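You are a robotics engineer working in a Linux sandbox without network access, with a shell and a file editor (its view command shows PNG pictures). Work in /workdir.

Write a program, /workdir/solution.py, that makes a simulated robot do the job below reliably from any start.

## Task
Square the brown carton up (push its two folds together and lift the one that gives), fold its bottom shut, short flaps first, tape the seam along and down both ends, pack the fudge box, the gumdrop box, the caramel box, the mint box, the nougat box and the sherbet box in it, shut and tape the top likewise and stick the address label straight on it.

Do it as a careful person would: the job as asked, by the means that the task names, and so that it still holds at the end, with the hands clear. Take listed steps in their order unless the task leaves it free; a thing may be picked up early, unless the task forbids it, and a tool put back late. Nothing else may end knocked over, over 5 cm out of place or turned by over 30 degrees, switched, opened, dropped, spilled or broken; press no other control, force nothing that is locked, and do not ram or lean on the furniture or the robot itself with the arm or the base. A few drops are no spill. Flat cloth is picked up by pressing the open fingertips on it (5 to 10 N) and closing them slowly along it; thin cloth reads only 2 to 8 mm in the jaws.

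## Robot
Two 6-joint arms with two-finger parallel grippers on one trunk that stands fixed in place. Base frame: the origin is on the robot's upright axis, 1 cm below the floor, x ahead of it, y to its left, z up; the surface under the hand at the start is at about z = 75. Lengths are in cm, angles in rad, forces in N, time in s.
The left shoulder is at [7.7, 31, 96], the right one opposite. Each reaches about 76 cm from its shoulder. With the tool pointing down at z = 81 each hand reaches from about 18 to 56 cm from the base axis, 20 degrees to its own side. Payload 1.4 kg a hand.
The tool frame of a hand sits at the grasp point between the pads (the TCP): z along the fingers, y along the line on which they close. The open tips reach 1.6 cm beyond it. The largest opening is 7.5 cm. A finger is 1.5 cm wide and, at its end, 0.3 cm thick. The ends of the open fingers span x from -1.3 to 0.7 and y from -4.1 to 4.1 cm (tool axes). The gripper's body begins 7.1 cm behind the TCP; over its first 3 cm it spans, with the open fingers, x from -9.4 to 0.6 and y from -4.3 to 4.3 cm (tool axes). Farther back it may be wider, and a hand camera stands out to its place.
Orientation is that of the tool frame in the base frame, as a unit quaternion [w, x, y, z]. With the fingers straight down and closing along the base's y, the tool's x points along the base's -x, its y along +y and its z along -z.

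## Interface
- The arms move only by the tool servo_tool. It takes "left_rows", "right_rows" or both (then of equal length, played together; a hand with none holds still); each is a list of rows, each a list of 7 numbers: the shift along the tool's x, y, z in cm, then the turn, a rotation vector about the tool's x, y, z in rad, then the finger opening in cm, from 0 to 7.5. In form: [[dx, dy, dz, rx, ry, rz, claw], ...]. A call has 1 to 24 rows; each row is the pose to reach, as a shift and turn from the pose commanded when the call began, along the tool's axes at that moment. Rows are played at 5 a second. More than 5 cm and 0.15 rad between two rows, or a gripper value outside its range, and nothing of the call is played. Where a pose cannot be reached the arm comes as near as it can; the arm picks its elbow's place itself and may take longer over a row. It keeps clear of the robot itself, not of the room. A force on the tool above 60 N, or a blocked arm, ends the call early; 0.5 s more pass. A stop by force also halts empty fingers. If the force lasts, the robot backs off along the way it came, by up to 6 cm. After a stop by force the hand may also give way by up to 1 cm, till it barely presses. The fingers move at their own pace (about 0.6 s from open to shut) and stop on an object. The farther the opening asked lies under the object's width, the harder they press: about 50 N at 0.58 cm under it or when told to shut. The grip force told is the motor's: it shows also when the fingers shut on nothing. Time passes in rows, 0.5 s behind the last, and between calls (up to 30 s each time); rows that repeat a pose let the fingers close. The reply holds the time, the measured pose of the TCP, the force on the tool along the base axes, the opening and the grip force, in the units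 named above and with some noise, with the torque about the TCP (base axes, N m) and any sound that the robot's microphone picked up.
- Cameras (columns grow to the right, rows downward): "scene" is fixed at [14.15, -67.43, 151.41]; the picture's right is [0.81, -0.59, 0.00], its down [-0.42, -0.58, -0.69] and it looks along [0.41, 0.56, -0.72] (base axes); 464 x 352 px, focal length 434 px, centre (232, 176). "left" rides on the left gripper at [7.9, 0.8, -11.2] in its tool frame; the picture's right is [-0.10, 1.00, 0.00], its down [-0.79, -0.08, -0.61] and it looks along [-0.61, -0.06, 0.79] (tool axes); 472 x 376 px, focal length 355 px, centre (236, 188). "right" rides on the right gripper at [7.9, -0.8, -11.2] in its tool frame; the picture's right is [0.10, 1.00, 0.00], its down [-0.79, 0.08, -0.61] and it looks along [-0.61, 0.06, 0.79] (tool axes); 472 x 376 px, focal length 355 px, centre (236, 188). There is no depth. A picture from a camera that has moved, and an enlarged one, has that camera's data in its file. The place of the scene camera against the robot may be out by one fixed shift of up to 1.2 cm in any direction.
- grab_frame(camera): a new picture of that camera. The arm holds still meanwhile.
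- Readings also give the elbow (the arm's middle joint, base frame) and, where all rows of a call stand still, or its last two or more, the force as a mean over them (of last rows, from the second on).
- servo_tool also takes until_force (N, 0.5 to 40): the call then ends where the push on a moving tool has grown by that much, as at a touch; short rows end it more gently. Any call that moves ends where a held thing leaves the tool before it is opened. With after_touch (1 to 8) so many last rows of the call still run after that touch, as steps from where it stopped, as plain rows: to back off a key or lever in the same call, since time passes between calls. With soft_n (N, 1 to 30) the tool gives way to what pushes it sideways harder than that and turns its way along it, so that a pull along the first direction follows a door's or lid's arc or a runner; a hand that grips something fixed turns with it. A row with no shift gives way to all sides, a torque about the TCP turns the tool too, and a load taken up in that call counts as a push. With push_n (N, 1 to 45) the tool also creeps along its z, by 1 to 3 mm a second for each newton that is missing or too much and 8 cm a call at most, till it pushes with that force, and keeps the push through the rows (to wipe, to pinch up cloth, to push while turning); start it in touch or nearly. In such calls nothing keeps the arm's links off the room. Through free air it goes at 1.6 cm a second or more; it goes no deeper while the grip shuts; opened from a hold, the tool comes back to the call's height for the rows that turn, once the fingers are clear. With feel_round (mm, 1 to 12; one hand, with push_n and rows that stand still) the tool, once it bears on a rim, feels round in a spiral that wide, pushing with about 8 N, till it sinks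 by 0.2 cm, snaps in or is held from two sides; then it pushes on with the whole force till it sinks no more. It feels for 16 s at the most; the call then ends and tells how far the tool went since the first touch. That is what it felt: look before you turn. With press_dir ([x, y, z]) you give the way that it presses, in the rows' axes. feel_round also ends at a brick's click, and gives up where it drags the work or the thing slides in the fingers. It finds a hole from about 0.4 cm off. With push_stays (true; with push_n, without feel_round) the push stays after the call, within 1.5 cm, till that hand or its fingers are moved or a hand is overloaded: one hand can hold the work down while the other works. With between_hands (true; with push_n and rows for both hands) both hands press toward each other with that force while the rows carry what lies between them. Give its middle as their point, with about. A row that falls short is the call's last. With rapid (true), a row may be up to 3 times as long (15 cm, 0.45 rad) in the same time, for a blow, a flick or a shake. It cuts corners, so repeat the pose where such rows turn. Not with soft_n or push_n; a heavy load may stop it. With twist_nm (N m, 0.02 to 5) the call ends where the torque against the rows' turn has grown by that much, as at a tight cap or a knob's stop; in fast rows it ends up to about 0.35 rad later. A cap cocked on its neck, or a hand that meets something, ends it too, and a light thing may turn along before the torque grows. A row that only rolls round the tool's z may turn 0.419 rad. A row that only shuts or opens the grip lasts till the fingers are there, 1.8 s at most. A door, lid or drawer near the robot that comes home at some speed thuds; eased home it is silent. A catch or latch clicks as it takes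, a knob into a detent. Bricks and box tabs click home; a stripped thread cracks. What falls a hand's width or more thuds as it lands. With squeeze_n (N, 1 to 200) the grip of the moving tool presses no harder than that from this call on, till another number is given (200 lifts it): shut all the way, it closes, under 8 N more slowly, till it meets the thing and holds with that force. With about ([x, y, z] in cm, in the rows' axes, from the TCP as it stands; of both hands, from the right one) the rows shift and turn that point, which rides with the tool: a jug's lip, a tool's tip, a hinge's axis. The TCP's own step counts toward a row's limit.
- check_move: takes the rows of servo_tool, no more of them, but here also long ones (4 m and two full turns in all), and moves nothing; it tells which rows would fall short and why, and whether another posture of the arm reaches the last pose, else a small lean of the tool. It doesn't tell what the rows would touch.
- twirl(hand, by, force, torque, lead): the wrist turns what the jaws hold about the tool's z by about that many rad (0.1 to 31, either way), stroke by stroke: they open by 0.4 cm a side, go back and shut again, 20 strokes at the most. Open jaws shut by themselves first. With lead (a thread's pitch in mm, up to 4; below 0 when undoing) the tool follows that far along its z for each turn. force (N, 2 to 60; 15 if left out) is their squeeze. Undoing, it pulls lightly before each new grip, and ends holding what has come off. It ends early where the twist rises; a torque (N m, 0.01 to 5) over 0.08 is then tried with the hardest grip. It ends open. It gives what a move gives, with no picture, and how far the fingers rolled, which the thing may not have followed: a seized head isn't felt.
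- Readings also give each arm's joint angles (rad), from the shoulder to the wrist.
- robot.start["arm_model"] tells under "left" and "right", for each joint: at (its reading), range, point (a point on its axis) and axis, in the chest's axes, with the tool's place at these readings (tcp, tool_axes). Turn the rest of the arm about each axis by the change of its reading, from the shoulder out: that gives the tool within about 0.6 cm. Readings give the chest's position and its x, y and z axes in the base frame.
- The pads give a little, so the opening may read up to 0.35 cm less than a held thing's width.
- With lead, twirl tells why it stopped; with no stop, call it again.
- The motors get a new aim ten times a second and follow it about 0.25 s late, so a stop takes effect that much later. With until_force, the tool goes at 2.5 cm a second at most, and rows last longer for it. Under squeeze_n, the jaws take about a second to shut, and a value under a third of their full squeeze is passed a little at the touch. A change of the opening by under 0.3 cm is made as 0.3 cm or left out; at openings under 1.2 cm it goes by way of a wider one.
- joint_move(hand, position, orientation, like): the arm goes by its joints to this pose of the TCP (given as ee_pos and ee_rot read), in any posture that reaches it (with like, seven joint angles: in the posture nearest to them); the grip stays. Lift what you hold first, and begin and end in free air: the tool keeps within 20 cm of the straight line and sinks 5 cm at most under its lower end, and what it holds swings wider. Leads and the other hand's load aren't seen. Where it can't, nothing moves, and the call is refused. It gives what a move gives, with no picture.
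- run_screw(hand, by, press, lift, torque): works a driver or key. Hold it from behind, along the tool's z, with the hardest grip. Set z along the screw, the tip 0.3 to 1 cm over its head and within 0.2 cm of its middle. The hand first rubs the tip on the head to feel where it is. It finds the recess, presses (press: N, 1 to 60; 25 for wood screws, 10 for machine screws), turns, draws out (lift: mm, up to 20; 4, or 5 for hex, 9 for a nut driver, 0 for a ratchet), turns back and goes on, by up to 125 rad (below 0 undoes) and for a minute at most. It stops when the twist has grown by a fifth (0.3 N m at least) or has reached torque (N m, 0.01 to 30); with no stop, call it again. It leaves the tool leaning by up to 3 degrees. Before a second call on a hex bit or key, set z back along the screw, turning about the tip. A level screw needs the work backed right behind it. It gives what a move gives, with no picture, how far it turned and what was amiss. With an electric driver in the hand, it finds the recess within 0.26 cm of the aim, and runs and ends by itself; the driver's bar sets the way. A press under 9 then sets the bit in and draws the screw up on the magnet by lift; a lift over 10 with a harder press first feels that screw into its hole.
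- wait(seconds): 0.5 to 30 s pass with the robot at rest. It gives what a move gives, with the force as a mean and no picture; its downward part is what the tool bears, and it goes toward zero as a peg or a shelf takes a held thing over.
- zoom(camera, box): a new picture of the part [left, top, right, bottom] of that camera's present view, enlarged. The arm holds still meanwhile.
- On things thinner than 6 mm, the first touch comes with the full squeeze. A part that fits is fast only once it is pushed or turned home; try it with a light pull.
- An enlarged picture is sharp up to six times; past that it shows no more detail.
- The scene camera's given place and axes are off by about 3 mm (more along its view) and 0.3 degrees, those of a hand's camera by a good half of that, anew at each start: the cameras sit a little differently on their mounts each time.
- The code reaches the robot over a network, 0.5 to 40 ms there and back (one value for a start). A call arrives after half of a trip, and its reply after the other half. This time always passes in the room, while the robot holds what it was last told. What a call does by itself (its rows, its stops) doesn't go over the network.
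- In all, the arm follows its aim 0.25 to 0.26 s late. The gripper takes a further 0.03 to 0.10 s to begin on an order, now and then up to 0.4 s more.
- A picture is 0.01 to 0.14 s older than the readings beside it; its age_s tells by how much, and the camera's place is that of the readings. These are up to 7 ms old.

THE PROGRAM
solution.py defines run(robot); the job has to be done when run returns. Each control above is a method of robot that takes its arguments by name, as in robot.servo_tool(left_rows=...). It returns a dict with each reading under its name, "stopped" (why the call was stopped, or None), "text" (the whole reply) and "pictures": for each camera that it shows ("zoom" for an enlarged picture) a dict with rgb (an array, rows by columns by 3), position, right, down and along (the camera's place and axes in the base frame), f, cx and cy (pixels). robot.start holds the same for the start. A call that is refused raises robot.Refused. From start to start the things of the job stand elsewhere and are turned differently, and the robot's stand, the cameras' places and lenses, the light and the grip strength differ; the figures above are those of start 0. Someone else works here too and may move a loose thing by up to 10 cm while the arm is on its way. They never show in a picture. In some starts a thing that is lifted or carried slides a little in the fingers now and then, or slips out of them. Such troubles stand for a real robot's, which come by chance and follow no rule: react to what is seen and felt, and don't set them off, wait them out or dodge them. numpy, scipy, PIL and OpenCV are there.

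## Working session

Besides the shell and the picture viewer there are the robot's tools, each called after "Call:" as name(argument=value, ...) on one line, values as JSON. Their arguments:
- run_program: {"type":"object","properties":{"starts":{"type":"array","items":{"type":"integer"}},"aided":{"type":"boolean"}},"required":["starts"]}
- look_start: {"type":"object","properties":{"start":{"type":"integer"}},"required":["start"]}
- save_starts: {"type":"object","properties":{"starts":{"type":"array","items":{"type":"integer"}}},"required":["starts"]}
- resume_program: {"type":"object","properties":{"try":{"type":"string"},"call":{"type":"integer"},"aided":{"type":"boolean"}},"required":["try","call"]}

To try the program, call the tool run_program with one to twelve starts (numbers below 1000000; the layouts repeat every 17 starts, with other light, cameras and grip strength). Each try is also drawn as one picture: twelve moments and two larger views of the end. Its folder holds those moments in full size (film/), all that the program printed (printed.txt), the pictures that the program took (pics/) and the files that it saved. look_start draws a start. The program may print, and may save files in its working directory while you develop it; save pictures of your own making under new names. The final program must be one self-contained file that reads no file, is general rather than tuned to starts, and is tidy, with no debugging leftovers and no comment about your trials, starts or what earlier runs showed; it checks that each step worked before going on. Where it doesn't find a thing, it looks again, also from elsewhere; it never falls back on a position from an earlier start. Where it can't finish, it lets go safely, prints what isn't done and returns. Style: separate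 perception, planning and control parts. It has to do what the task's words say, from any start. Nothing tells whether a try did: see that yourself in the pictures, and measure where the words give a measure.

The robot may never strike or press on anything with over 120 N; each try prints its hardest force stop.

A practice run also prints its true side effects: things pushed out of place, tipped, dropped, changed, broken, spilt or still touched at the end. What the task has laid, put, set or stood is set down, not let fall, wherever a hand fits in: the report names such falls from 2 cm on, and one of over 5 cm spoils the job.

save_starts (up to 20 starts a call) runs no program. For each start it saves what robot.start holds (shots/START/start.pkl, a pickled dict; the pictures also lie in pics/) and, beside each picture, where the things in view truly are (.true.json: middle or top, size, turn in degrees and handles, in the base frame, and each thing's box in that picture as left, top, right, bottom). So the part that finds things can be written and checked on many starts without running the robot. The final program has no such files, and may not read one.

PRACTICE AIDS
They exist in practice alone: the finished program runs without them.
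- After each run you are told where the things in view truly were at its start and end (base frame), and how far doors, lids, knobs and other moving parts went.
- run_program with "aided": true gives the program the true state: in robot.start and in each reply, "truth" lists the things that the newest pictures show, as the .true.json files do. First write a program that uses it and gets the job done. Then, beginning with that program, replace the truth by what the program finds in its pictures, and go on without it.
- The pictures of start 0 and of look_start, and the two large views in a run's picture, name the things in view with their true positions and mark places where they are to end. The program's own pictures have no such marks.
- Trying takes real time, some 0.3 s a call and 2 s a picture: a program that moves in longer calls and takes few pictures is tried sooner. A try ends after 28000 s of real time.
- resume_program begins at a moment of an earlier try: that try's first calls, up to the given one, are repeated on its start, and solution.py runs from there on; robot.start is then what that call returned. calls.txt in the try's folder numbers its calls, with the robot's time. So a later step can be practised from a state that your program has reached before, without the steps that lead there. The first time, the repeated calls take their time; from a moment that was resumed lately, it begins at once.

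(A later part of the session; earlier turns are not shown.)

```bash
cd /workdir && sed -n 292,486p src/j_job.py
```

```text
    def move_gun(self, goal):
        with self.carrying_gun(False, goal):
            pass

    def ready_gun(self):
        """Turn the gun aside so that it can be gripped for taping."""
        self.gun_home = self.eyes.look_at_gun()
        self.gun_rest = plan_gun_rest(self.hands.arm['right'], self.place, self.spot)
        self.persist(lambda: self.move_gun(self.gun_rest))

    def return_gun(self):
        self.persist(lambda: self.move_gun(self.gun_home))


class Erector(BoxHandler):
    """Squares the carton, stands it up and turns it over."""

    def squeeze_folds(self, carton, pitches, force, corner=0.):
        """Aims for both hands that push the two folds toward each other."""
        tools = {'left': fold_touch(carton, 'left', pitches['left'], corner, -0.5),
                 'right': fold_touch(carton, 'right', pitches['right'], corner, -0.5 - 2.5 * ramp(corner, 25, 90))}
        way = unit(place_of(tools['right'] - tools['left']))
        forces = {'left': force * carton.way(1, 0, 0) - 2 * UP, 'right': -force * way}
        return {hand: self.hands.pressing(hand, tools[hand], forces[hand]) for hand in HANDS}

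    def fold_pitch(self, hand, corners):
        carton = self.place.carton
        return plan_fold_pitch(self.hands.arm[hand], lambda pitch: [fold_touch(carton, hand, pitch, corner, up, 1.5)
                                                                    for corner in corners for up in (4, 0.5)], self.room(carton), 0)

    def slide_flat(self, goal):
        """Between two pads, which grip the card where the fingers' outsides would slip."""
        hands, carton = self.hands, self.place.carton
        ways = [carton.moved_to(blend(carton.frame, goal.frame, part)) for part in np.linspace(0, 1, 6)]
        stations = [(carton, 4, 1.5), (carton, -0.3, 1.5), *((way, -0.3) for way in ways), (goal, 0, 1.5), (goal, 4, 1.5)]
        paths, aims, pull = {}, {}, 2 * unit(goal.place - carton.place)
        for hand in HANDS:
            pitch = plan_fold_pitch(hands.arm[hand], lambda pitch: [fold_clasp(way, hand, pitch, up, 1.5) for way in (carton, goal)
                                                                    for up in (4, 0.5)], self.room(carton), OPEN, 0)
            paths[hand] = [fold_clasp(way, hand, pitch, *offsets) for way, *offsets in stations]
            forces = [-3 * UP, carton.way(-6 * SIDE[hand], 0, -3), *(way.way(-7 * SIDE[hand], 0, -1.5) + pull for way in ways[1:])]
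            aims[hand] = [hands.pressing(hand, tool, force) for tool, force in zip(paths[hand][1:], forces)]
        hands.grip(left=OPEN, right=OPEN)
        for hand in HANDS:
            hands.travel(hand, paths[hand][0], self.room())
        hands.move(**{hand: aims[hand][0] for hand in HANDS}, step=1.2)
        hands.move(**{hand: aims[hand][1] for hand in HANDS}, step=0.8)
        hands.move(**{hand: aims[hand][2:] for hand in HANDS}, step=0.8)
        self.place.carton = ways[-1]
        hands.move(**{hand: paths[hand][-2:] for hand in HANDS}, step=1.2)

    def unfold(self):
        """Push the folds together, lift the right one as it gives, and lead it up until the walls stand."""
        hands, carton = self.hands, self.place.carton
        corner = carton.corner if carton.corner > 8 else 0
        pitches = {hand: self.fold_pitch(hand, (corner, 45, 90)) for hand in HANDS}
        hands.grip(left=0, right=0)
        for hand in HANDS:
            hands.travel(hand, fold_touch(carton, hand, pitches[hand], corner, 4, 1.5), self.room())
        hands.move(**{hand: fold_touch(carton, hand, pitches[hand], corner, -0.5, 1.5) for hand in HANDS}, step=1.2)
        hands.move(**self.squeeze_folds(carton, pitches, 4 if corner else 8, corner), step=1)
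        if not corner:
            corner, spans = 32, []
            for force in range(8, 42, 3):
                hands.move(**self.squeeze_folds(carton, pitches, force, corner), step=1)
                spans.append(norm(hands.fingertip('left') - hands.fingertip('right')) + 0.06 * force)
                if spans[-1] < min(spans[0] - 0.6, carton.length + carton.width + 1):
                    break
        aims = [self.squeeze_folds(carton, pitches, 4, now) for now in np.linspace(corner + 3, 94, 7)]
        hands.move(**{hand: [aim[hand] for aim in aims] for hand in HANDS}, step=1.2)
        hands.wait(4)
        hands.move(right=[self.squeeze_folds(carton, pitches, 0, now)['right'] for now in (85, 70, 55)], step=1.2)
        self.place.carton = carton.opened_to(50)
        hands.draw_back('left', 5)
        hands.draw_back('right', 5, carton.way(1, 0, 1))

    def overbend(self):
        """Lean the walls so far over that they spring back to square.

        The left hand keeps the carton from sliding until the right one can do so by pressing down on it.
        """
        hands, carton = self.hands, self.place.carton
        stations = [(carton.corner, 3, STRADDLE_GAP, 3), *((corner, 1.6, STRADDLE_GAP) for corner in np.linspace(carton.corner, 104, 4)),
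                    (104, 0, STRADDLE_GAP), *((corner, 0, OPEN) for corner in (104, 114, 124, 136)), (88, 3, OPEN, 3)]
        pitch = plan_fold_pitch(hands.arm['right'], lambda pitch: [fold_straddle(carton, pitch, *station) for station in stations],
                                self.room(carton), OPEN, 5)
        hover, *tools, clear = (fold_straddle(carton, pitch, *station) for station in stations)
        rising, leaning, pitch = tools[:5], tools[5:], self.fold_pitch('left', [104])
        hands.grip(left=0, right=STRADDLE_GAP)
        hands.travel('left', fold_touch(carton, 'left', pitch, 104, 3, 2.5), self.room())
        hands.move(left=[fold_touch(carton, 'left', pitch, 104, up, 0.3) for up in (1, -0.7)], step=1.2)
        hands.travel('right', hover, self.room())
        self.place.carton = carton.opened_to(104)
        for tool, press in zip(rising, (0, 0, 0, 0, 10)):
            hands.insist(right=hands.pressing('right', tool, carton.way(-3, 0, -press)), step=1)
        hands.gap['right'] = OPEN
        hands.insist(right=hands.pressing('right', leaning[0], carton.way(-1, 0, -12)), step=1)
        hands.draw_back('left', 8, carton.way(-1, 0, 0.7))
        hands.travel('left', ASIDE['left'], self.room())
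        hands.move(right=[hands.pressing('right', tool, carton.way(-1, 0, -press)) for tool, press in zip(leaning[1:], (12, 11, 10))],
                   step=0.8)
        hands.wait(7)
        hands.move(right=[*leaning[:0:-1], clear], step=1.2)
        self.place.carton = carton.opened_to(90)

    def square_up(self):
        goal = plan_squaring_spot(self.place, self.spot)
        self.eyes.look_at_carton(x=3, y=3)
        self.shape(lambda carton: carton.is_near(goal, 2.5, 7), lambda: self.slide_flat(goal), 4, x=3, y=3)
        self.shape(lambda carton: carton.corner > 28, self.unfold, corner=15, y=3)
        self.shape(lambda carton: carton.corner > 84, self.overbend, corner=10, y=3)

    def take_flap(self, hand, tools):
        """Begin a planned pinch; gives the poses that remain."""
        hands = self.hands
        self.give_way(OTHER[hand], tools)
        hands.grip(**{hand: PINCH_GAP})
        hands.travel(hand, tools[0], self.room())
        hands.move(**{hand: tools[1]}, step=1.5)
        hands.pinch(hand)
        return tools[2:]

    def tip_upright(self, goal):
        """Take the upper flap that faces the robot, and roll the carton onto its far end."""
        hands, carton = self.hands, self.place.carton
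        states = standing_up(carton, goal, 30)
        _, first, *tools, clear = plan_pinch(hands.arm['left'], 'F', states, self.room(carton), 0.03)
        hands.travel('right', ASIDE['right'], self.room())
        hands.grip(left=6)
        bent, straight = (place_of(state.flap_frame('F') @ shift(z=carton.flap - 1.5)) for state in (states[0][1], carton))
        astride = pose(straight - bent) @ first
        hovers = pose(carton.way(*grid([0, 3, -3], [-5, -4, -3], 0))) @ astride
        hands.travel('left', hovers[np.minimum(hands.arm['left'].solve(hovers)[1], 0.05).argmax()], self.room())
        hands.move(left=[astride, first @ shift(y=2 * np.sign(first[2, 1]))], step=1)
        hands.gap['left'] = 2
        hands.move(left=first, step=0.7)
        hands.pinch('left')
        hands.move(left=tools, step=0.7, turn=0.05)
        self.place.carton = replace(carton.moved_to(goal.frame), lying=False)
        hands.unpinch('left', clear)

    def stand_bottom_up(self):
        self.shape(lambda carton: not carton.lying, lambda: self.tip_upright(self.spot), x=3, y=3, yaw=8, corner=6, F=8)

    def stand_on_bottom(self):
        self.shape(lambda carton: not carton.lying, lambda: self.tip_upright(self.packing_spot), x=2, y=2, yaw=6, F=8, N=4)

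    def roll_over(self):
        """A quarter turn between two fingertips."""
        hands, carton = self.hands, self.place.carton
        goal = plan_rolling_spot(self.place, self.spot)
        paths = {hand: plan_roll(hands.arm[hand], hand, carton, goal, self.room(carton)) for hand in HANDS}
        ways = unit(apply(paths['right'], FINGERTIP) - apply(paths['left'], FINGERTIP))
        hands.grip(left=0, right=0)
        self.give_way('left', paths['right'][:1])
        for hand in ('right', 'left'):
            hands.travel(hand, paths[hand][0], self.room())
        aims = {hand: [hands.pressing(hand, tool, -ROLLING_SQUEEZE * SIDE[hand] * way) for tool, way in zip(paths[hand], ways)]
                for hand in HANDS}
        hands.move(**{hand: [paths[hand][1], aims[hand][1]] for hand in HANDS}, step=0.7)
        hands.move(**{hand: aims[hand][2:-1] for hand in HANDS}, step=0.7)
        self.place.carton = replace(goal, corner=carton.corner)
        hands.move(**{hand: paths[hand][-2:] for hand in HANDS}, step=0.7)

    def lay_on_side(self):
        self.shape(lambda carton: carton.lying, self.roll_over, x=3, y=3, yaw=6)


class Folder(Erector):
    """Folds the flaps of the standing carton's upper end."""
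    CREASE = 50         # a fresh crease is too stiff for a push; pinched and bent this far, it gives
    CREASED = 15        # it then stays bent by more than this
    OVERBEND = 152      # from this far in, a flap springs back to about shut

    def plan_crease(self, hand, name, carton, room, angle=CREASE):
        """Take the flap where it is, bring the carton into the given state, bend the flap and ease it back."""
        states = folding(carton, name, angle)
        return plan_pinch(self.hands.arm[hand], name, [(np.eye(4), self.place.carton), *states, states[-2]], room)

    def crease(self, hand, name, carton=None, angle=CREASE):
        hands, carton = self.hands, carton or self.place.carton
        *tools, back, clear = self.take_flap(hand, self.plan_crease(hand, name, carton, self.room_for(hand, self.place.carton), angle))
        self.place.carton = replace(carton, **{name: sprung_back(angle)})
        hands.move(**{hand: [hands.pressing(hand, tool, -3 * UP) for tool in tools]}, step=1, turn=0.07)
        hands.wait(3)
        hands.move(**{hand: back}, step=1)
        hands.unpinch(hand, clear)

    def flare(self, name, limit):
        """Bend a flap outward, unless its angle is under the limit."""
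        self.shape(lambda carton: getattr(carton, name) < limit, lambda: self.crease('left', name, angle=1.5 * limit - 24), **{name: 6})

    def spread_flaps(self):
        """The left one makes room for the hand's camera."""
```

```bash
cd /workdir && cat src/g_plans.py
```

```text
# =============================================================================================
# Planning: where to work, and how to take hold of each thing
# =============================================================================================

def from_above(tools, height):
    """Paths that come straight down to the tool poses."""
    return np.stack([shift(z=height) @ tools, tools], -3)


HANGING_GRASP = shift(10, 0, -0.8) @ rot_y(165) @ rot_z(180)      # the tool in the gun's frame, turned so that the gun can hang


def plan_gun_grasp(arm, room, *guns):
    """The plain grasp from above, pitched as little as reaches the gun at each of these places."""
    pitches = np.arange(5, 51, 5)
    grasps = shift(10, 0, -0.8) @ rot_y(180 - pitches)
    comfort = np.min([rate_paths(arm, from_above(gun.own_frame @ grasps, 11), room, OPEN) for gun in guns], 0)
    return grasps[best_of(comfort - 0.008 * pitches, 'take hold of the tape gun')]


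def gun_load(grasp):
    return np.c_[apply(inverse(grasp), Gun.BALLS[:, :3]), Gun.BALLS[:, 3]]


def gun_on_seam(carton, along, up, dip):
    """The gun's pose with its roller at this place in the seam's plane; at a dip of 90 it hangs plumb."""
    return carton.frame @ shift(along, 0, up) @ rot_x(90) @ rot_z(-dip) @ pose(-Gun.ROLLER)


TAB = 5.7                           # how far the tape goes down each end
FIRST_DIP, LAST_DIP = 98, 46


def plan_work_spot(arms, place, upright):
    """Where the carton stands on the table and the gun can go along all of its seam.

    The seam points just past the left shoulder, so that the left arm can reach along the gun's far side.
    """
    shoulder = place_of(arms['left'].base)
    x, y, past = grid(np.arange(40, 53, 1), np.arange(-20, 15, 1.5), [1, 3, 5, 8])
    yaw = bearing([x - shoulder[0], y - shoulder[1]]) + past
    spots = Carton(x, y, place.table, yaw, place.carton.scale, corner=90, L=-16 * upright, lying=False, other_end_shut=upright)
    wall, grasp = spots.end + Gun.ROLLER_RADIUS, HANGING_GRASP
    stations = ((wall + 4, -TAB, FIRST_DIP), (wall + 2, 3, FIRST_DIP), (0, 3, 75), (-wall, 3, LAST_DIP), (-wall, 1 - TAB, LAST_DIP + 1))
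    paths = np.stack([gun_on_seam(spots, along, spots.top + up, dip) @ grasp for along, up, dip in stations], 1)
    room = room_of(place, place.carton, place.gun, *place.boxes.values())
    ground = spots.patch((-12.5, 12.5), (-9, 9))
    merit = (rate_paths(arms['right'], paths, room, 2.2, 0, gun_load(grasp)) - 0.02 * np.abs(past - 5)
             + 0.06 * np.minimum(place.inside_edges(ground).min(1), 1.5)
             + 0.04 * np.minimum(distance_to([place.label, place.board], ground).min(1), 8))
    merit -= 0.08 * np.maximum(norm((spots.place - shoulder)[:, :2]), 45) if upright else 0.004 * np.hypot(x - 42, y + 7)
    return spots.moved_to(spots.frame[best_of(merit, 'tape the carton anywhere on the table')])


def plan_gun_rest(arm, place, spot):
    """Where the gun can lie out of the way, turned so that either grasp reaches it."""
    x, y, yaw = grid(np.arange(12, 42, 2), np.arange(-76, -44, 2), np.arange(0, 80, 6))
    guns = replace(place.gun, x=x, y=y, yaw=yaw)
    room = room_of(place, place.gun)
    comfort = np.minimum(*(rate_paths(arm, from_above(guns.own_frame @ grasp, 11), room, OPEN)
                           for grasp in (HANGING_GRASP, plan_gun_grasp(arm, room, place.gun))))
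    ground = np.concatenate([guns.patch((0, 13), (-1, 1)), guns.patch((14, 31), (-4.5, 7.5))], 1)
    merit = (comfort + 0.1 * np.minimum(place.inside_edges(guns.patch((11, 27), (-2, 5))).min(1), 5)
             + 0.1 * np.minimum(distance_to(place.things(place.gun), ground).min(1), 4)
             + 0.015 * np.minimum(norm(ground - spot.point(14, 0, 0)).min(1), 22)
             - 0.004 * norm(guns.point(15, 0, 0) - place.gun.point(15, 0, 0)))
    return guns.moved_to(guns.frame[best_of(merit, 'lay the tape gun down within reach')])


def plan_squaring_spot(place, spot):
    """Where to slide the flat carton, with room at both folds for a finger."""
    carton = place.carton
    x, y, yaw = grid(np.arange(38, 52, 1.5), np.arange(-22, 12, 2), np.arange(-100, -74, 5))
    ways = [replace(carton, x=carton.x + part * (x - carton.x), y=carton.y + part * (y - carton.y),
                    yaw=carton.yaw + part * (yaw - carton.yaw)) for part in (0.2, 0.5, 0.8, 1)]
    fixed, goals = [place.label, place.gun, place.board], ways[-1]
    space = [distance_to(fixed, way.patch((-21, 21), (-14, 14))).min(1) for way in ways]
    merit = (np.minimum(np.min(space, 0), 2) + np.minimum(space[-1], 4)
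             + np.minimum(distance_to(fixed, goals.point(22, 0, 1.5)), 7)
             + np.minimum(place.inside_edges(goals.patch((-21, 4), (-14, 14))).min(1), 0)
             - 0.1 * np.hypot(x - spot.x + 1, y - spot.y) - 0.05 * np.abs(yaw + 87))
    return goals.moved_to(goals.frame[merit.argmax()])


def plan_rolling_spot(place, spot):
    """Where the carton comes to lie when it has been drawn back and rolled away from the robot."""
    x, y, yaw = grid(np.arange(38, 56), np.arange(-10, 11, 2), np.arange(-85, -29, 5))
    goals = replace(spot, x=x, y=y, yaw=yaw, lying=True, other_end_shut=True)
    ground = goals.patch((-12.5, 12.5), (-26, 9.5))
    space = np.min([distance_to([place.label, place.board], ground).min(1), PEDESTAL.distance(ground + 9 * UP).min(1),
                    place.inside_edges(goals.patch((-11, 11), (-9.5, -9))).min(1)], 0)
    merit = np.minimum(space, 2.5) - 0.03 * np.abs(yaw - spot.yaw + 18) - 0.1 * np.hypot(x - spot.x - 2, y - spot.y - 7)
    return goals.moved_to(goals.frame[merit.argmax()])


def fold_touch(carton, hand, pitch, corner=0., up=0., out=0.):
    """A fingertip at the lying carton's left fold, or at its right one as that swings up to `corner`."""
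    half = (carton.length + carton.width * cos(carton.corner)) / 2
    along = -half - CARD - out if hand == 'left' else carton.length - half + carton.width * cos(corner) + 2 * CARD + out
    height = up + (hand == 'right') * carton.width * sin(corner)
    lean = np.maximum(28, 0.75 * (corner - 40)) if hand == 'left' else 15 + np.clip(0.1 * (corner - 20), 0, 7)
    return fingertip_at(carton.point(along, 0, height), carton.frame @ rot_y(-lean) @ rot_z(90) @ rot_y(180 - pitch))


def fold_clasp(carton, hand, pitch, up=0., out=0.):
    """The open hand with its outer finger's pad at a fold of the flat carton, and the other finger above it."""
    side = SIDE[hand]
    outer = carton.frame @ shift(side * ((carton.length + carton.width) / 2 + CARD + out), 0, up) @ rot_y(side * 20)
    return outer @ shift(-side * OPEN / 2) @ rot_z(90) @ rot_y(180 - pitch) @ pose(-FINGERTIP)


STRADDLE_GAP = 5.2


def fold_straddle(carton, pitch, corner, up, gap, out=0.):
    """The open fingers astride the raised right fold, with the inner one's tip over the upper wall.

    At the straddling gap the outer one's tip is at the right wall.
    """
    lean, slope = 38, np.clip(corner, 52, 104)
    fold = carton.length / 2 + carton.width * (cos(corner) - cos(carton.corner) / 2) + CARD
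    along = fold - (STRADDLE_GAP * sin(lean) - up) * cos(slope) / sin(slope) - STRADDLE_GAP * cos(lean)
    inner = carton.frame @ shift(along + out, 0, carton.width * sin(corner) + 2 * CARD + up)
    return inner @ rot_y(lean - 20 * ramp(corner, 104, 136)) @ shift(gap / 2) @ rot_z(90) @ rot_y(180 - pitch) @ pose(-FINGERTIP)


def plan_fold_pitch(arm, poses, room, gap, liked=15):
    """The forward pitch at which a hand keeps its fold within reach; `poses` gives its poses for a pitch."""
    pitches = np.arange(-25, 51, 5)
    comfort = rate_paths(arm, np.stack(poses(pitches), 1), room, gap)
    return pitches[best_of(comfort - 0.003 * np.abs(pitches - liked), 'reach the carton\'s fold')]


def flap_pinch(carton, name, along, slant, flip, depth, angle=None):
    """The tool with its pads on both faces of a flap, the fingers slanting along its crease."""
    return carton.flap_frame(name, angle) @ shift(along, 0, carton.flap - depth) @ rot_y(180 - slant) @ rot_z(flip)


PINCH_GAP = 4.5


def plan_pinch(arm, name, states, room, middling=0.004):
    """Poses of a pinch that holds a flap through states of the carton; the first and last are clear of it.

    A state is a pair: a motion of the whole carton, and the carton that it is applied to.
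    """
    half = states[0][1].span(name) / 2 - 2.5
    along, slant, flip, depth = grid(np.linspace(-half, half, 9), np.arange(-80, 81, 8), [0, 180], [1.2, 2.2])
    pinches = [motion @ flap_pinch(carton, name, along, slant, flip, depth) for motion, carton in states]
    rooms = []
    for motion, carton in states:
        blocks = [Block(motion @ block.frame, block.half) for block in carton.blocks()]
        flap = blocks.pop(4 + FLAPS.index(name))
        rooms.append(room.plus(blocks, [flap]))
    comfort, ends = rate_paths(arm, np.stack(pinches, 1), rooms, 0, 0), []
    for end in (0, -1):
        (motion, carton), flap = states[end], rooms[end].grasped[-1]
        below = (pinches[end][:, :3, :3] @ FINGER_BALLS[:, :3].T).swapaxes(1, 2) @ -flap.frame[:3, 2] + FINGER_BALLS[:, 3]
        ends.append(motion @ flap_pinch(carton, name, along, slant, flip, -1.2 - below.max(1)))
        comfort = np.minimum(comfort, rate_paths(arm, np.stack([ends[-1], pinches[end]], 1), rooms[end], PINCH_GAP, 0) + 0.05)
    best = best_of(comfort - middling * np.abs(along) - 0.001 * np.abs(slant) + 0.06 * depth, 'pinch the flap')
    return np.array([tools[best] for tools in (ends[0], *pinches, ends[1])])


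def folding(carton, name, angle):
    """States of the carton while one flap is folded to the angle."""
    return [(np.eye(4), replace(carton, **{name: now})) for now in np.linspace(getattr(carton, name), angle, 5)]


def standing_up(lying, goal, bend):
    """States of a lying carton that is lifted by its upper flap, set on an edge, and tipped upright at the goal."""
    upright, half_width = replace(lying, lying=False), lying.width / 2 + CARD
    first = lying.frame @ shift(y=lying.flap / 2 - lying.rim / 2)
    last = goal.frame @ shift(y=-half_width)
    states = [(np.eye(4), replace(lying, F=-bend))]
    for tilt, part, lift in ((75, 0, 1), (60, 0.15, 2.5), (50, 0.6, 2.5), (43, 1, 2), (43, 1, -0.2), (30, 1, -0.2),
                             (15, 1, -0.1), (0, 1, 0)):
        tipped = rot_x(tilt) @ shift(y=half_width)
        swing = min(0, apply(tipped, [0, half_width, lying.rim])[1])
        motion = blend(first, last, part) @ shift(0, -swing, lift) @ tipped
        states.append((motion @ inverse(upright.frame), replace(upright, F=-bend * tilt / 90)))
    return states


def rolling(carton, goal):
    """Motions that tilt a standing carton onto its far edge, draw it back, and lay it over that edge at the goal."""
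    first, last = carton.frame @ shift(y=carton.width / 2 + CARD), goal.frame @ shift(y=-carton.top / 2)
    stages = [(0, 0, 0), (10, 0, 0), (10, 1, 0), *((tilt, 1, -0.9) for tilt in (28, 44, 60, 75, 90))]
    return [blend(first, last, part) @ shift(z=lift) @ rot_x(-tilt) @ inverse(first) for tilt, part, lift in stages]


ROLLING_SQUEEZE = 14


def plan_roll(arm, hand, carton, goal, room):
    """Poses of the fingertip on this hand's end wall; the first and last are clear of it.

    It is so far to the near side that the carton's own weight turns it about the two fingertips.
    """
    motions = rolling(carton, goal)
    frames, rooms = [], []
    for motion, out in [(motions[0], 3), *((motion, 0) for motion in motions), (motions[-1], 3)]:
        moved = motion @ carton.frame
        frames.append(pose(apply(moved, [SIDE[hand] * (carton.end + out), -5, 14])) @ rot_z(bearing(moved[:3, 0])))
        rooms.append(room.plus(Block(motion @ block.frame, block.half) for block in carton.blocks()))
    return plan_touch(arm, frames, rooms, -SIDE[hand] * ROLLING_SQUEEZE * X, slippery=True)


def box_grasps(box, along, pitch, flip, roll=0, skew=0):
    """Tool poses in the box's frame, with the fingertips just over the table and the pads about `along` the box."""
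    up = max(0.2, box.size[2] - 3.2) + 0.9 * np.abs(sin(pitch)) + 4 * np.abs(sin(roll))
    tip = shift(along, 0, up) @ rot_z(flip + skew) @ shift(-1.2 * sin(pitch)) @ rot_x(roll) @ rot_y(180 + pitch)
    return tip @ pose(-FINGERTIP)


def box_load(box, in_tool):
    """Balls that cover a box whose frame has this pose in the tool's."""
    radius = box.size[2] / 2
    return np.c_[apply(in_tool, rectangle(*np.abs(box.size[:2] - 2 * radius)) + radius * UP), np.full(4, radius + 0.3)]


def rate_picks(arm, box, room, neat):
    """The grasps that can be had: their values, the pose that gets each, and its comfort.

    The hand may come askew, as the closing fingers turn the box straight; for a neat grasp, only a little.
    """
    along, pitch, flip = grid(np.linspace(-1, 1, 7) * (box.size[0] / 2 - 1.5), np.arange(-78, 79, 6), [0, 180])
    roll, skew = grid([0], [0, -8, 8]) if neat else grid([0, -10, 10], [0, -8, 8, -16, 16])
    picks = box.frame @ box_grasps(box, along[:, None], pitch[:, None], flip[:, None], roll, skew)
    comfort = rate_paths(arm, from_above(picks.reshape(-1, 4, 4), 5), room.plus(grasped=box.blocks()), OPEN, 0)
    comfort = comfort.reshape(picks.shape[:2]) - 0.012 * np.abs(roll) - 0.0003 * skew ** 2
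    comfort[np.abs(along)[:, None] + 2.5 * np.abs(sin(skew)) > box.size[0] / 2 - 1.3] = -np.inf
    usable = np.flatnonzero(np.isfinite(comfort).any(1))
    return (np.array([along, pitch, flip])[:, usable], picks[usable, comfort[usable].argmax(1)],
            (comfort.max(1) - 0.03 * along ** 2 - 0.001 * np.abs(pitch))[usable])


def plan_transfer(arm, box, goals, merits, room, goal_room, release, neat):
    """The index of the best goal frame, and the poses at which to take the box and to set it down there."""
    grasps, picks, comfort = rate_picks(arm, box, room, neat)
    if not neat:
        comfort[comfort < -0.05] = -np.inf
    puts = goals[:, None] @ box_grasps(box, *grasps)
    ease = rate_paths(arm, from_above(puts.reshape(-1, 4, 4), 5), goal_room, release, 0).reshape(puts.shape[:2])
    goal, grasp = np.unravel_index(best_of(ease + merits[:, None] + comfort, 'move the box'), ease.shape)
    return goal, picks[grasp], puts[goal, grasp]


def busy_ground(*areas):
    """Points that cover the areas, each given as a carton and limits in its frame."""
    return np.vstack([carton.patch(along, across) for carton, along, across in areas])


def free_spots(arm, box, place, busy, room):
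    """Frames that are clear of the busy ground, and where the hand can take the box again in this room; with their merits.

    The outermost are best, as they leave space for more boxes.
    """
    x, y, turn = grid(np.arange(20, 66, 1.5), np.arange(14, 66, 1.5), np.arange(-90, 90, 22.5))
    boxes = replace(box, x=x, y=y, table=place.table, yaw=bearing([x - 6, y - 30]) + turn)
    space = distance_to(place.things(box), boxes.patch((-4, 4), (-4, 4), 4)).min(1)
    apart, inside, reach = cdist(boxes.place, busy).min(1) - 4.5, place.inside_edges(boxes.place), np.hypot(x - 6, y - 30)
    merit = (0.08 * np.minimum(space, 2) + 0.005 * np.minimum(apart, 22) + 0.03 * np.minimum(inside, 5)
             - 0.015 * np.abs(reach - np.clip(reach, 27, 47)) - 0.4 * sin(turn) ** 2)
    free = np.flatnonzero((space > 0.7) & (apart > 0) & (inside > 3.5))
    picks = boxes.frame[free, None] @ box_grasps(box, 0, *grid(np.arange(-12, 49, 12), [0, 180]))
    comfort = rate_paths(arm, from_above(picks.reshape(-1, 4, 4), 5), room, OPEN, 0).reshape(picks.shape[:2]).max(1)
    free = free[comfort > 0.1]
    best = free[np.argsort(-merit[free])[:200:1 + (len(free) > 100)]]
    return np.concatenate([boxes.frame[best], boxes.frame[best] @ rot_z(180)]), np.tile(merit[best], 2)


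def handover_spots(box, carton):
    """Frames on the flat carton where the left hand can take the box over, and the merit of each."""
    along, across, turn = grid([-15, -10, -5], [-5, 0, 5], np.arange(-180, 180, 22.5))
    x, y, top = carton.point(along, across, 3 * CARD).T
    boxes = replace(box, x=x, y=y, table=top, yaw=bearing([x - 6, y - 30]) + turn)
    return boxes.frame, -0.3 * sin(turn) ** 2 - 0.01 * np.hypot(x - 6, y - 30)


def plan_drag(arm, box, place):
    """Where to draw a box that is far or lies crosswise, and the poses of the fingertip; the first and last are above it.

    The fingertip's bare edge grips near one end, so the box swings in behind it.
    """
    heading, far, end, side = grid(np.arange(-45, 46, 15), [5, 8], [-1, 1], [-1, 0, 1])
    toward = bearing([6 - box.x, 30 - box.y]) + heading
    first = box.point(end * (box.size[0] / 2 - 1.4), side * (box.size[1] / 2 - 1.3), box.size[2])
    last = first + far[:, None] * vec(cos(toward), sin(toward), 0)
    trail = 0.4 * wrap(box.yaw + 90 * (1 - end) - toward, 360)
    x, y, _ = (last - (box.size[0] / 2 - 1.4) * vec(cos(toward + trail), sin(toward + trail), 0)).T
    goals = replace(box, x=x, y=y, yaw=toward + trail)
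    space = distance_to(place.things(box), goals.patch((-4, 4), (-3.5, 3.5))).min(1)
    merit = far * cos(heading) + 4 * np.minimum(space, 2) - 0.1 * np.abs(heading + trail) - 0.05 * np.abs(trail) - 2 * np.abs(side)
    pitch, skew = grid(np.arange(25, 58, 4), [-10, 0, 10])
    axes = (rot_z(bearing(box.place - place_of(arm.base)) + skew) @ rot_y(180 - pitch))[:, None, :3, :3]
    paths = np.stack([pose(stop, axes) @ pose(-BARE_EDGE) for stop in (first + 3 * UP, first, last, last + 3 * UP)], 2).reshape(-1, 4, 4, 4)
    comfort = rate_paths(arm, paths, room_of(place, box), 0, 4).reshape(len(pitch), -1)
    best = best_of(20 * comfort + np.where(space > 0, merit, -np.inf), 'draw the box nearer')
    return box.moved_to(goals.frame[best % len(merit)]), paths[best]


def plan_nudge(arm, box, place):
    """Where to push a box that is too far away, and the poses of the fingertip; the first and last are above it."""
    heading, far = grid(np.arange(-80, 81, 10), [4, 7])
    toward = bearing([6 - box.x, 30 - box.y]) + heading
    ways = vec(cos(toward), sin(toward), 0)
    along, across = np.abs(cos(toward - box.yaw)), np.abs(sin(toward - box.yaw))
    behind = 0.5 + 0.5 / np.maximum(along / box.size[0], across / box.size[1])
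    goals = replace(box, x=box.x + far * ways[:, 0], y=box.y + far * ways[:, 1])
    space = distance_to(place.things(box), goals.patch((-4, 4), (-3, 3))).min(1)
    merit = far * cos(heading) + 4 * np.minimum(space, 2) + 12 * np.where(along > 0.9, along, across)
    rooms = [room_of(place)] * 2 + [room_of(place, box)] * 3
    for index in np.argsort(-merit)[:14]:
        frames = [pose(box.place + (ahead - behind[index]) * ways[index] + up * UP)
                  for ahead, up in ((-2, 6), (-2, 1), (far[index], 1), (far[index] - 1.5, 1), (far[index] - 1.5, 6))]
        with contextlib.suppress(NoWay):
            return box.moved_to(goals.frame[index]), plan_touch(arm, frames, rooms, -0.1 * UP)
    raise NoWay('there is no way to push the box nearer')


def plan_flap_push(arm, hand, name, states, rooms, across=0.):
    """Poses in which a shut fingertip hovers before a short flap, and then has it in each later state of the carton."""
    frames = [states[0].flap_frame(name, getattr(states[0], name) - 22)] + [state.flap_frame(name) for state in states[1:]]
    points = [apply(frame, [0, -0.35, 6.6]) + states[0].way(0, across, 0) for frame in frames]
    return plan_stroke(arm, points, [room.plus(state.blocks()) for room, state in zip(rooms, states)],
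                       states[0].way(-0.5 * SIDE[hand], 0, -1))


def plan_flap_press(arm, carton, name, room):
    """Poses in which the fingertip's bare edge takes a creased flap down; the first and last are clear of it."""
    along, lean, pitch = grid(np.arange(-9, 1, 1.5), np.arange(-15, 11, 5), np.arange(-36, 37, 4))
    axes, now = (carton.hinge(name) @ rot_x(-40) @ rot_y(pitch) @ rot_x(40 - lean) @ rot_z(90) @ rot_x(180))[:, :3, :3], getattr(carton, name)
    stations = [(now - 12, 11), (now - 13, 7.3), *np.linspace((now - 3, 7), (90, 6.6), 5), (45, 11)]
    paths = np.stack([pose(apply(carton.flap_frame(name, angle), [0, -CARD / 2, out]) + carton.way(along, 0, 0), axes)
                      @ pose(-BARE_EDGE) for angle, out in stations], 1)
    comfort = rate_paths(arm, paths, room.plus(carton.blocks(name + 'LR')), 0, 4)
    return paths[best_of(comfort - 0.002 * np.abs(lean) - 0.004 * np.abs(pitch) + 0.01 * along, 'press the flap down')]


def plan_seam_hold(arm, carton, room):
    """The open fingers with one tip on each shut long flap, near the left end."""
    along, pitch, skew, flip = grid([-6, -7.5, -9], np.arange(0, 51, 5), [0, -10, 10, -20, 20], [0, 180])
    tools = fingertip_at(carton.point(along, 0, carton.top), carton.frame @ rot_z(skew) @ rot_y(180 - pitch) @ rot_z(flip))
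    comfort = rate_paths(arm, from_above(tools, 7), room, OPEN)
    return tools[best_of(comfort - 0.003 * np.abs(pitch - 25) - 0.004 * np.abs(skew), 'hold the flaps down')]


def packing_place(carton, box):
    """The next box as it is to lie, in the carton's frame.

    The right end takes two stacks of two, and the two lowest boxes go before them. The left end stays
    empty, so that its flap can be pushed far in.
    """
    count, (length, width, _) = len(carton.contents), box.size
    side = (1, -1, -1, 1, 1, -1)[count]
    right_end = carton.length / 2 - 0.5
    if count in (1, 3):
        right_end -= carton.contents[0].size[0] + (1.5 if side > 0 else 0.9)
    packed = replace(box, x=right_end - length / 2, y=side * (width / 2 + 0.6), table=2 * CARD, yaw=0)
    if count < 4:
        return packed
    under = carton.contents[1 - side]
    return replace(packed, x=packed.x - 0.4, y=under.y, table=under.table + under.size[2])


def plan_entry(arm, carton, put, drop, room, gap):
    """Poses that lead from above the open flaps down to `drop` over the pose at which a box is set down."""
    local = inverse(carton.frame) @ shift(z=drop) @ put
    along, across, pitch = grid(np.arange(-1, 5) - local[0, 3], [0.5, 0.8], np.arange(-15, 41, 5))
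    rise = carton.rim + carton.flap + 4.5 - local[2, 3]
    paths = np.stack([carton.frame @ pose(place_of(local) + part * vec(along, -across * local[1, 3], rise))
                      @ rot_y(-pitch * part ** 2) @ pose(axes=local[:3, :3]) for part in np.linspace(1, 0, 7)], 1)
    comfort = rate_paths(arm, paths, room, gap, 0) + rate_paths(arm, paths[:, :-2], room, 0)
    return paths[best_of(comfort - 0.002 * np.abs(pitch), 'get into the carton')]


LABEL_FREE = 9.5        # how much of the label sticks out of the fingers
LABEL_PIN = 4.4         # from its middle to where it is pressed on first


def label_pinch(face, tilt, slant, flip):
    """The tool with a label's end between its pads, bent up by the tilt."""
    tip = fingertip_at(vec(0, -1.6 * sin(slant), 0), rot_z(slant) @ rot_y(90) @ rot_z(90 + flip))
    return face @ shift(Label.LENGTH / 2 - LABEL_FREE) @ rot_y(tilt) @ tip


def peeling(label, pinch, heights):
    """The pinch at these heights over a label, whose far end stays in place until it hangs free."""
    ahead = LABEL_FREE - np.sqrt(LABEL_FREE ** 2 - np.minimum(heights, 0.65 * LABEL_FREE) ** 2)
    return pose(label.way(ahead, 0, heights)) @ pinch


def plan_labelling(arms, place):
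    """The label as it is to lie beside the seam, the right hand's pinch at the feeder and there, and the left one's pin."""
    label, carton = place.label, place.carton
    tilt, slant, flip, turn, half = grid([20, 25, 30, 35], np.arange(-60, 61, 7.5), [0, 180], [0, 180], [-1, 1])
    x, y, _ = carton.point(0, half * 0.24 * carton.width, 0).T
    goals = Label(x, y, place.table, carton.yaw + turn, height=carton.top)
    picks, puts = label_pinch(label.face, tilt, slant, flip), label_pinch(goals.face, tilt, slant, flip)
    paths = [np.stack([end @ shift(z=-4), end, shift(z=8) @ end], 1) for end in (picks, shift(z=0.8) @ puts)]
    rooms = room_of(place, label).plus(label.blocks()[:1]), room_of(place)
    comfort = np.minimum(*(rate_paths(arms['right'], path, room, 0) for path, room in zip(paths, rooms)))
    merit = np.minimum(comfort, 0.15) - 0.006 * tilt - 0.002 * np.abs(slant)
    while True:
        best = best_of(merit, 'bring the label onto the carton')
        room = replace(room_of(place), balls=arms['right'].swept(paths[1][best, :2], 2))
        with contextlib.suppress(NoWay):
            pin, = plan_touch(arms['left'], [goals.face[best] @ shift(LABEL_PIN)], room, -8 * UP, slippery=True)
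            return goals.moved_to(goals.frame[best]), picks[best], puts[best], pin
        merit[best] = -np.inf
```

```bash
cd /workdir && cat src/c_things.py src/f_planning.py
```

```text
# =============================================================================================
# Models of the things
# =============================================================================================

CARD = 0.3          # thickness of the carton's card
FLAPS = 'NRFL'      # near, right, far and left, as the robot sees them; N and F are the long ones


def sprung_back(angle):
    """Where a flap comes to rest after it has been held at the angle for some seconds."""
    return 0.64 * (angle - 9 * np.sign(angle))


def rectangle(length, width):
    return CORNERS[FACES[-1]] * [length / 2, width / 2, 0]


@dataclass(frozen=True)
class Thing:
    """Something on the table. While it is being looked for, its fields may be arrays of guesses."""
    x: float
    y: float
    table: float
    yaw: float
    scale: float = 1.

    frame = property(lambda self: shift(self.x, self.y, self.table) @ rot_z(self.yaw))
    place = property(lambda self: vec(self.x, self.y, self.table))

    def point(self, along, across, up):
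        return self.place + (self.frame[..., :3, :3] @ vec(along, across, up)[..., None])[..., 0]

    def way(self, along, across, up):
        return self.point(along, across, up) - self.place

    def moved_to(self, frame):
        return replace(self, x=frame[0, 3], y=frame[1, 3], yaw=bearing(frame[:3, 0]))

    def is_near(self, other, distance, angle):
        return norm(self.place - other.place) < distance and abs(self.yaw - other.yaw) < angle

    def patch(self, along, across, step=3.):
        """Points just over the table that cover a rectangle, given by its limits in this thing's frame."""
        spans = [np.linspace(*limits, int(np.ptp(limits) / step) + 2) for limits in (along, across)]
        return apply(self.frame, vec(*grid(*spans), 1.5))


@dataclass(frozen=True)
class Carton(Thing):
    """The carton. Its frame is on the table under its middle, x along its length to the right.

    The flap angles are those of the end that is worked on, from 0 (open) to 90 (shut). That end is
    on top, or faces the robot while the carton is lying.
    """
    corner: float = 2.          # angle between the walls: 0 flat, 90 square
    N: float = 0.
    R: float = 0.
    F: float = 0.
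    L: float = 0.
    lying: bool = True
    other_end_shut: bool = False
    contents: tuple = ()        # boxes, in the carton's frame

    length = property(lambda self: 24.0 * self.scale)       # inside measures
    width = property(lambda self: 17.0 * self.scale)
    wall = property(lambda self: 10.1 * self.scale)
    flap = property(lambda self: self.width / 2)
    rim = property(lambda self: self.wall + (CARD / 2 if self.other_end_shut else self.flap))
    top = property(lambda self: self.rim + CARD / 2)        # of the shut long flaps
    end = property(lambda self: self.length / 2 + CARD)     # x of the right wall's outside

    def span(self, name):
        return self.length if name in 'NF' else self.width

    def holds(self, box):
        return (np.abs(apply(inverse(self.frame), box.place))[:2] < (self.length / 2, self.width / 2)).all()

    def opened_to(self, corner):
        """The lying carton after its walls have swung up, the lowest one staying in place."""
        moved = self.frame @ shift(self.width / 2 * (cos(corner) - cos(self.corner)))
        return replace(self.moved_to(moved), corner=corner)

    def hinge(self, name):
        """Frame in the middle of a flap's crease: x along it, y inward, z along the open flap."""
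        tube = self.frame
        if self.lying:
            whole = self.rim + self.flap
            tube = tube @ shift(0, whole / 2, CARD + self.width / 2 * sin(self.corner)) @ rot_x(90)
        if name in 'FL':
            tube = tube @ rot_z(180)
        if name in 'NF':
            middle = shift(-self.width / 2 * cos(self.corner), -self.width / 2 * sin(self.corner), self.rim)
        else:
            middle = shift(self.length / 2, 0, self.rim - CARD) @ rot_z(self.corner)
        return tube @ middle @ shift(y=-CARD / 2)

    def flap_frame(self, name, angle=None):
        return self.hinge(name) @ rot_x(-np.asarray(getattr(self, name) if angle is None else angle))

    def panels(self):
        """Frame, half width and half height of the four walls and then of the four flaps."""
        heights = [self.rim if name in 'NF' else self.rim - 1.5 * CARD for name in FLAPS]
        walls = [(self.hinge(name) @ shift(z=-height / 2), self.span(name) / 2, height / 2)
                 for name, height in zip(FLAPS, heights)]
        return walls + [(self.flap_frame(name) @ shift(z=self.flap / 2), self.span(name) / 2 - CARD, self.flap / 2)
                        for name in FLAPS]

    def faces(self):
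        outsides = [apply(frame, vec(wide, CARD / 2, high)[..., None, :] * CORNERS[FACES[2]])
                    for frame, wide, high in self.panels()]
        if self.other_end_shut and not self.lying:
            outsides.append(apply(self.frame, rectangle(self.length, self.width)))
        return np.stack(np.broadcast_arrays(*outsides), -3)

    def blocks(self, without=''):
        card = [Block(frame, vec(wide, CARD / 2, high))
                for name, (frame, wide, high) in zip('....' + FLAPS, self.panels()) if name not in without]
        return card + [Block(self.frame @ box.middle, box.size / 2) for box in self.contents]


@dataclass(frozen=True)
class Box(Thing):
    """A box of sweets, with x along its longer side on the table."""
    shape: tuple = (7.5, 5., 3.)

    size = property(lambda self: np.multiply.outer(self.scale, self.shape))
    middle = property(lambda self: self.frame @ shift(z=self.size[..., 2] / 2))

    def blocks(self):
        return [Block(self.middle, self.size / 2)]

    def faces(self):
        return self.blocks()[0].faces()


RED = -7
# In the order of packing: the usual size, the hue of the box and that of the band on it.
BOXES = {'fudge': ((8.0, 5.2, 3.4), 55, -55), 'gumdrop': ((7.8, 5.0, 2.8), RED, -88),
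         'caramel': ((7.5, 5.0, 3.25), -51, -127), 'mint': ((7.05, 4.55, 2.2), -128, RED),
         'nougat': ((8.0, 4.45, 2.8), 128, RED), 'sherbet': ((7.25, 4.8, 3.0), -85, -85)}
PLAINEST_FIRST = ('fudge', 'nougat', 'sherbet', 'caramel', 'mint', 'gumdrop')   # whose hue is on no other box


@dataclass(frozen=True)
class Gun(Thing):
    """The tape gun on its side. Its own frame is at the handle's end, in the middle of the tape's width."""
    HALF_WIDTH = 2.9
    ROLLER, ROLLER_RADIUS = np.array([29.45, -3.3, 0]), 1.25
    ROLL = np.array([19.2, 2.5, 0])
    WEIGHT, WEIGHT_AT = 4.3, np.array([18.5, 1, 0])
    BALLS = np.array([[1, 0, 0, 1.7], [4, 0, 0, 1.7], [7, 0, 0, 1.7], [21.6, 2.5, 0, 3.4], [16.8, 2.5, 0, 3.4],
                      [19.2, 4.9, 0, 3.4], [19.2, 0, 0, 3.4], [25, -1.5, 0, 3], [28.6, -2, 0, 2.7]])

    own_frame = property(lambda self: self.frame @ shift(z=self.HALF_WIDTH))

    def blocks(self):
        return [Block(self.own_frame @ shift(6.2, 0, -0.7), vec(6.2, 1.1, 1.9)),
                Block(self.own_frame @ shift(19.2, 2.3), vec(5.3, 5.5, 2.9)),
                Block(self.own_frame @ shift(27.5, -1.5), vec(3.2, 3.1, 2.9))]

    def faces(self):
        """The red parts: the handle and the hub of the roll."""
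        hub = self.own_frame[..., None, :, :] @ pose(self.ROLL + 2.5 * UP) @ rot_z(np.arange(0, 180, 30))
        return np.concatenate([self.blocks()[0].faces(), apply(hub, rectangle(7.4, 2))], -3)


@dataclass(frozen=True)
class Label(Thing):
    """The label, with x along it away from the end that overhangs its feeder. That end may be bent up."""
    height: float = 7.5
    bent: float = 0.
    LENGTH, WIDTH = 11.4, 7.6

    face = property(lambda self: self.frame @ shift(z=self.height))

    def blocks(self):
        """The feeder, and the label on it."""
        return [Block(self.frame @ shift(2.6, 0, self.height / 2), vec(5.9, 6, self.height / 2)),
                Block(self.face, vec(self.LENGTH / 2, self.WIDTH / 2, 0.5))]

    def faces(self):
        halves = self.face @ shift(self.LENGTH / 4), self.face @ rot_y(self.bent) @ shift(-self.LENGTH / 4)
        return apply(np.stack(np.broadcast_arrays(*halves), -3), rectangle(self.LENGTH / 2, self.WIDTH))


@dataclass(frozen=True)
class Board(Thing):
    """The leaning board with the instructions. Its frame is on its front edge, x away from the robot."""

    def blocks(self):
        return [Block(self.frame @ rot_y(28) @ shift(10, 0, 15), vec(10, 26, 15)),
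                Block(self.frame @ shift(30, 0, 40), vec(10, 90, 40))]


@dataclass
class Workplace:
    """Where everything was last seen. The table's edges have their x pointing off it."""
    carton: Carton = None
    gun: Gun = None
    label: Label = None
    board: Board = None
    boxes: dict = field(default_factory=dict)
    edges: list = field(default_factory=list)

    table = property(lambda self: self.carton.table)

    def things(self, *without):
        things = [self.carton, self.gun, self.label, self.board, *self.boxes.values()]
        return [thing for thing in things if thing and not any(thing is other for other in without)]

    def inside_edges(self, points):
        return np.min([(edge.place - points) @ edge.way(1, 0, 0) for edge in self.edges], 0)


def distance_to(things, points):
    return np.min([np.full(points.shape[:-1], 99.)]
                  + [block.distance(points) for thing in things for block in thing.blocks()], 0)


# =============================================================================================
# Planning: postures and routes that keep clear of things
# =============================================================================================

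ATTITUDES = pose(axes=Rotation.random(24000, random_state=1).as_matrix())
ATTITUDES = ATTITUDES[ATTITUDES[:, 2, 2] < 0.1]         # the fingers never need to point up


@dataclass(frozen=True)
class Room:
    """What an arm has to keep clear of. Only the fingers may touch what is `grasped`."""
    table: float
    blocks: tuple = ()
    grasped: tuple = ()
    balls: tuple = ()

    def plus(self, blocks=(), grasped=(), spare=0.):
        grown = tuple(Block(block.frame, block.half + spare) for block in blocks)
        return replace(self, blocks=self.blocks + grown, grasped=self.grasped + tuple(grasped))

    def clearances(self, middles, radii):
        """For each ball."""
        distance = np.minimum.reduce([middles[..., 2] - self.table, PEDESTAL.distance(middles) - 1.8, TRUNK.distance(middles)])
        for block in self.blocks:
            distance = np.minimum(distance, block.distance(middles))
        unfingered = np.s_[..., :-2 * len(FINGER_BALLS)]
        for block in self.grasped:
            distance[unfingered] = np.minimum(distance, block.distance(middles))[unfingered]
        return np.minimum(distance - radii, (self.apart(middles, radii) - 2.5) / 2 if self.balls else np.inf)

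    def apart(self, middles, radii):
        """For each ball, how far it is from the other arm."""
        return (cdist(middles.reshape(-1, 3), self.balls[0]) - self.balls[1]).min(-1).reshape(middles.shape[:-1]) - radii


def rate_paths(arm, paths, rooms, gap, touching=2, load=None):
    """Comfort of each path of tool poses: its joint margin, or less where it passes close to a thing.

    `rooms` is one room, or one for each pose. The last `touching` balls of the fingers may touch.
    """
    joints, margins = arm.solve(paths)
    comfort = np.minimum(margins.min(-1), 0.35)
    comfort[np.abs(np.diff(joints, axis=-2, prepend=joints[:, :1])).max((-1, -2)) > 2] = -1
    for index in range(paths.shape[1]):
        room = rooms[index] if isinstance(rooms, list) else rooms
        alive = comfort > 0
        if not alive.any():
            break
        clearances = room.clearances(*arm.balls(joints[alive, index], gap, load))[:, :-touching or None]
        comfort[alive] = np.minimum(comfort[alive], 0.15 + 0.2 * clearances.min(-1))
    return np.where(comfort > 0, comfort, -np.inf)


def best_of(comfort, what):
    if not np.isfinite(comfort).any():
        raise NoWay(f'there is no way to {what}')
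    return int(np.argmax(comfort))


def plan_route(arm, start, goal, room, gap, load):
    """Joint postures from start to goal that keep 3 cm clear, less only near ends that are closer."""
    ends = np.array([start, goal])
    end_places = place_of(arm.tool(ends))
    end_clearances = room.clearances(*arm.balls(ends, gap, load))

    def slack(corners):
        parts = (1 - np.cos(np.linspace(0, np.pi, 22)))[:, None] / 2
        joints = corners[:, :-1, None] + parts * np.diff(corners, axis=1)[:, :, None]
        tool, (shoulder, _, _, root, _) = arm.chain(joints)
        away = norm(place_of(tool)[..., None, :] - end_places)
        wanted = np.minimum(3, (end_clearances - 0.3 + 0.2 * away[..., None]).min(-2))
        wanted = np.minimum(wanted, 1 + 0.2 * away.min(-1, keepdims=True))
        ahead = ((root - shoulder) * unit(shoulder - place_of(arm.base))).sum(-1) - 6
        return np.minimum((room.clearances(*arm.balls(joints, gap, load)) - wanted).min(-1), ahead).min((1, 2))

    dice = np.random.default_rng(0)
    best = np.linspace(start, goal, 4)
    best_slack = slack(best[None])[0]
    for attempt, spread in enumerate(np.linspace(0.15, 1, 24)):
        if best_slack >= 0:
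            break
        if attempt % 3 == 2:
            middles = best[1:3] + dice.normal(0, 0.1, (40, 2, 6))
        else:
            parts = dice.uniform([[0], [0.6]], [[0.4], [1]], (40, 2, 1))
            lift = dice.uniform(0, 1.5 * spread, (40, 1, 1)) * [0, -0.6, -0.4, 0.3, 0, 0]
            middles = start + parts * (goal - start) + lift + dice.normal(0, 0.4 * spread, (40, 2, 6))
        middles = np.clip(middles, JOINT_RANGE[0] + [0.5, 0.6, 0.5, 0.1, 0.1, 0.1], JOINT_RANGE[1] - [0.5, *[0.1] * 5])
        corners = np.concatenate([np.tile(start, (40, 1, 1)), middles, np.tile(goal, (40, 1, 1))], 1)
        slacks = slack(corners)
        index = np.argmax(100 * np.minimum(slacks, 0) - norm(np.diff(corners, axis=1)).sum(1))
        if slacks[index] > best_slack:
            best, best_slack = corners[index], slacks[index]
    if best_slack < -1:
        raise Trouble('no clear route for the arm')
    return np.vstack([np.linspace(first, second, int(np.abs(second - first).max() / 0.01) + 2)
                      for first, second in zip(best, best[1:])])


def viewpoints(hand, arm, target, distances, room, steepness=45):
    """Postures from which the hand's camera looks past the fingertips at the target."""
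    camera = hand_camera(hand)
    sight = ATTITUDES[:, :3, :3] @ camera[:3, :3] @ unit([0, -0.2, 1])
    steep = sight[:, 2] < -sin(steepness)
    ranges = np.random.default_rng(0).uniform(*distances, (steep.sum(), 1))
    tools = pose(target - sight[steep] * ranges, ATTITUDES[steep, :3, :3]) @ pose(-place_of(camera))
    joints, margins = arm.solve(tools)
    joints = joints[(margins > 0.12) & (np.abs(joints[:, 0]) < 1.3) & (joints[:, 1] > -0.3)]
    return joints[room.clearances(*arm.balls(joints, OPEN)).min(-1) > 3.5]


def spread_out(choices, start):
    """One posture from each set, all as unlike as can be, in an order that is short to travel."""
    chosen = [start]
    for joints in choices:
        if len(joints):
            chosen.append(joints[norm((joints[:, None] - chosen) * [1, 1, 1, 1, 1, 0.5]).min(1).argmax()])
    tour, left = chosen[:1], chosen[1:]
    while left:
        tour.append(left.pop(int(np.argmin(norm(left - tour[-1])))))
    return tour[1:]


def room_of(place, *without):
    return Room(place.table, tuple(block for thing in place.things(*without) for block in thing.blocks()))


def plan_stroke(arm, points, rooms, pointing, gap=0., steadiness=3.):
    """Poses that lead the fingertip through the points, each clear of its room, with little turning."""
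    attitudes = ATTITUDES[ATTITUDES[:, :3, 2] @ unit(pointing) > 0.1]
    stages = []
    for point, room in zip(points, rooms):
        joints, margins = arm.solve(fingertip_at(point, attitudes))
        index = np.flatnonzero(margins > 0.04)
        clearance = room.clearances(*arm.balls(joints[index], gap))[:, :-2].min(-1, initial=0.8)
        index, clearance = index[clearance > -0.8], clearance[clearance > -0.8]
        if not len(index):
            raise Trouble('the fingertip cannot get to where it has to push')
        worth = 4 * np.minimum(margins[index], 0.3) + 2 * clearance + 0.7 * attitudes[index, :3, 2] @ unit(pointing)
        best = np.argsort(-worth)[:900]
        stages.append((joints[index[best]], worth[best]))
    total, steps = stages[0][1], []
    for (before, _), (after, worth) in zip(stages, stages[1:]):
        options = total[:, None] - steadiness * cdist(before, after, 'sqeuclidean')
        total = options.max(0) + worth
        steps.append(options.argmax(0))
    picks = [total.argmax()]
    for step in steps[::-1]:
        picks.append(step[picks[-1]])
    return arm.tool(np.array([joints[pick] for (joints, _), pick in zip(stages, picks[::-1])]))


def plan_touch(arm, frames, rooms, force, slippery=False):
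    """Poses in which a shut fingertip, unturned, can exert the force at the origin of each of the upright frames.

    A slippery touch avoids the tip's edge on the camera's side, where the pads lie bare.
    """
    edge, back, facing = (unit(force) @ ATTITUDES[:, :3, :3]).T
    bare = slippery * np.maximum(edge, 0)
    usable = (facing > 0.4) & (bare < 0.05 + 0.4 * np.abs(back))
    paths = np.array(frames) @ fingertip_at(np.zeros(3), ATTITUDES[usable])[:, None]
    comfort = rate_paths(arm, paths, rooms, 0, 4)
    alive = np.isfinite(comfort)
    strain = joint_margin(arm.straining(paths[alive], (frames[0][:3, :3] @ force, FINGERTIP))).min(1) + 0.05
    comfort[alive] = np.where(strain > 0, np.minimum(comfort[alive], strain), -np.inf)
    return paths[best_of(comfort + (0.4 * facing - 0.6 * bare)[usable], 'put a fingertip there')]
```

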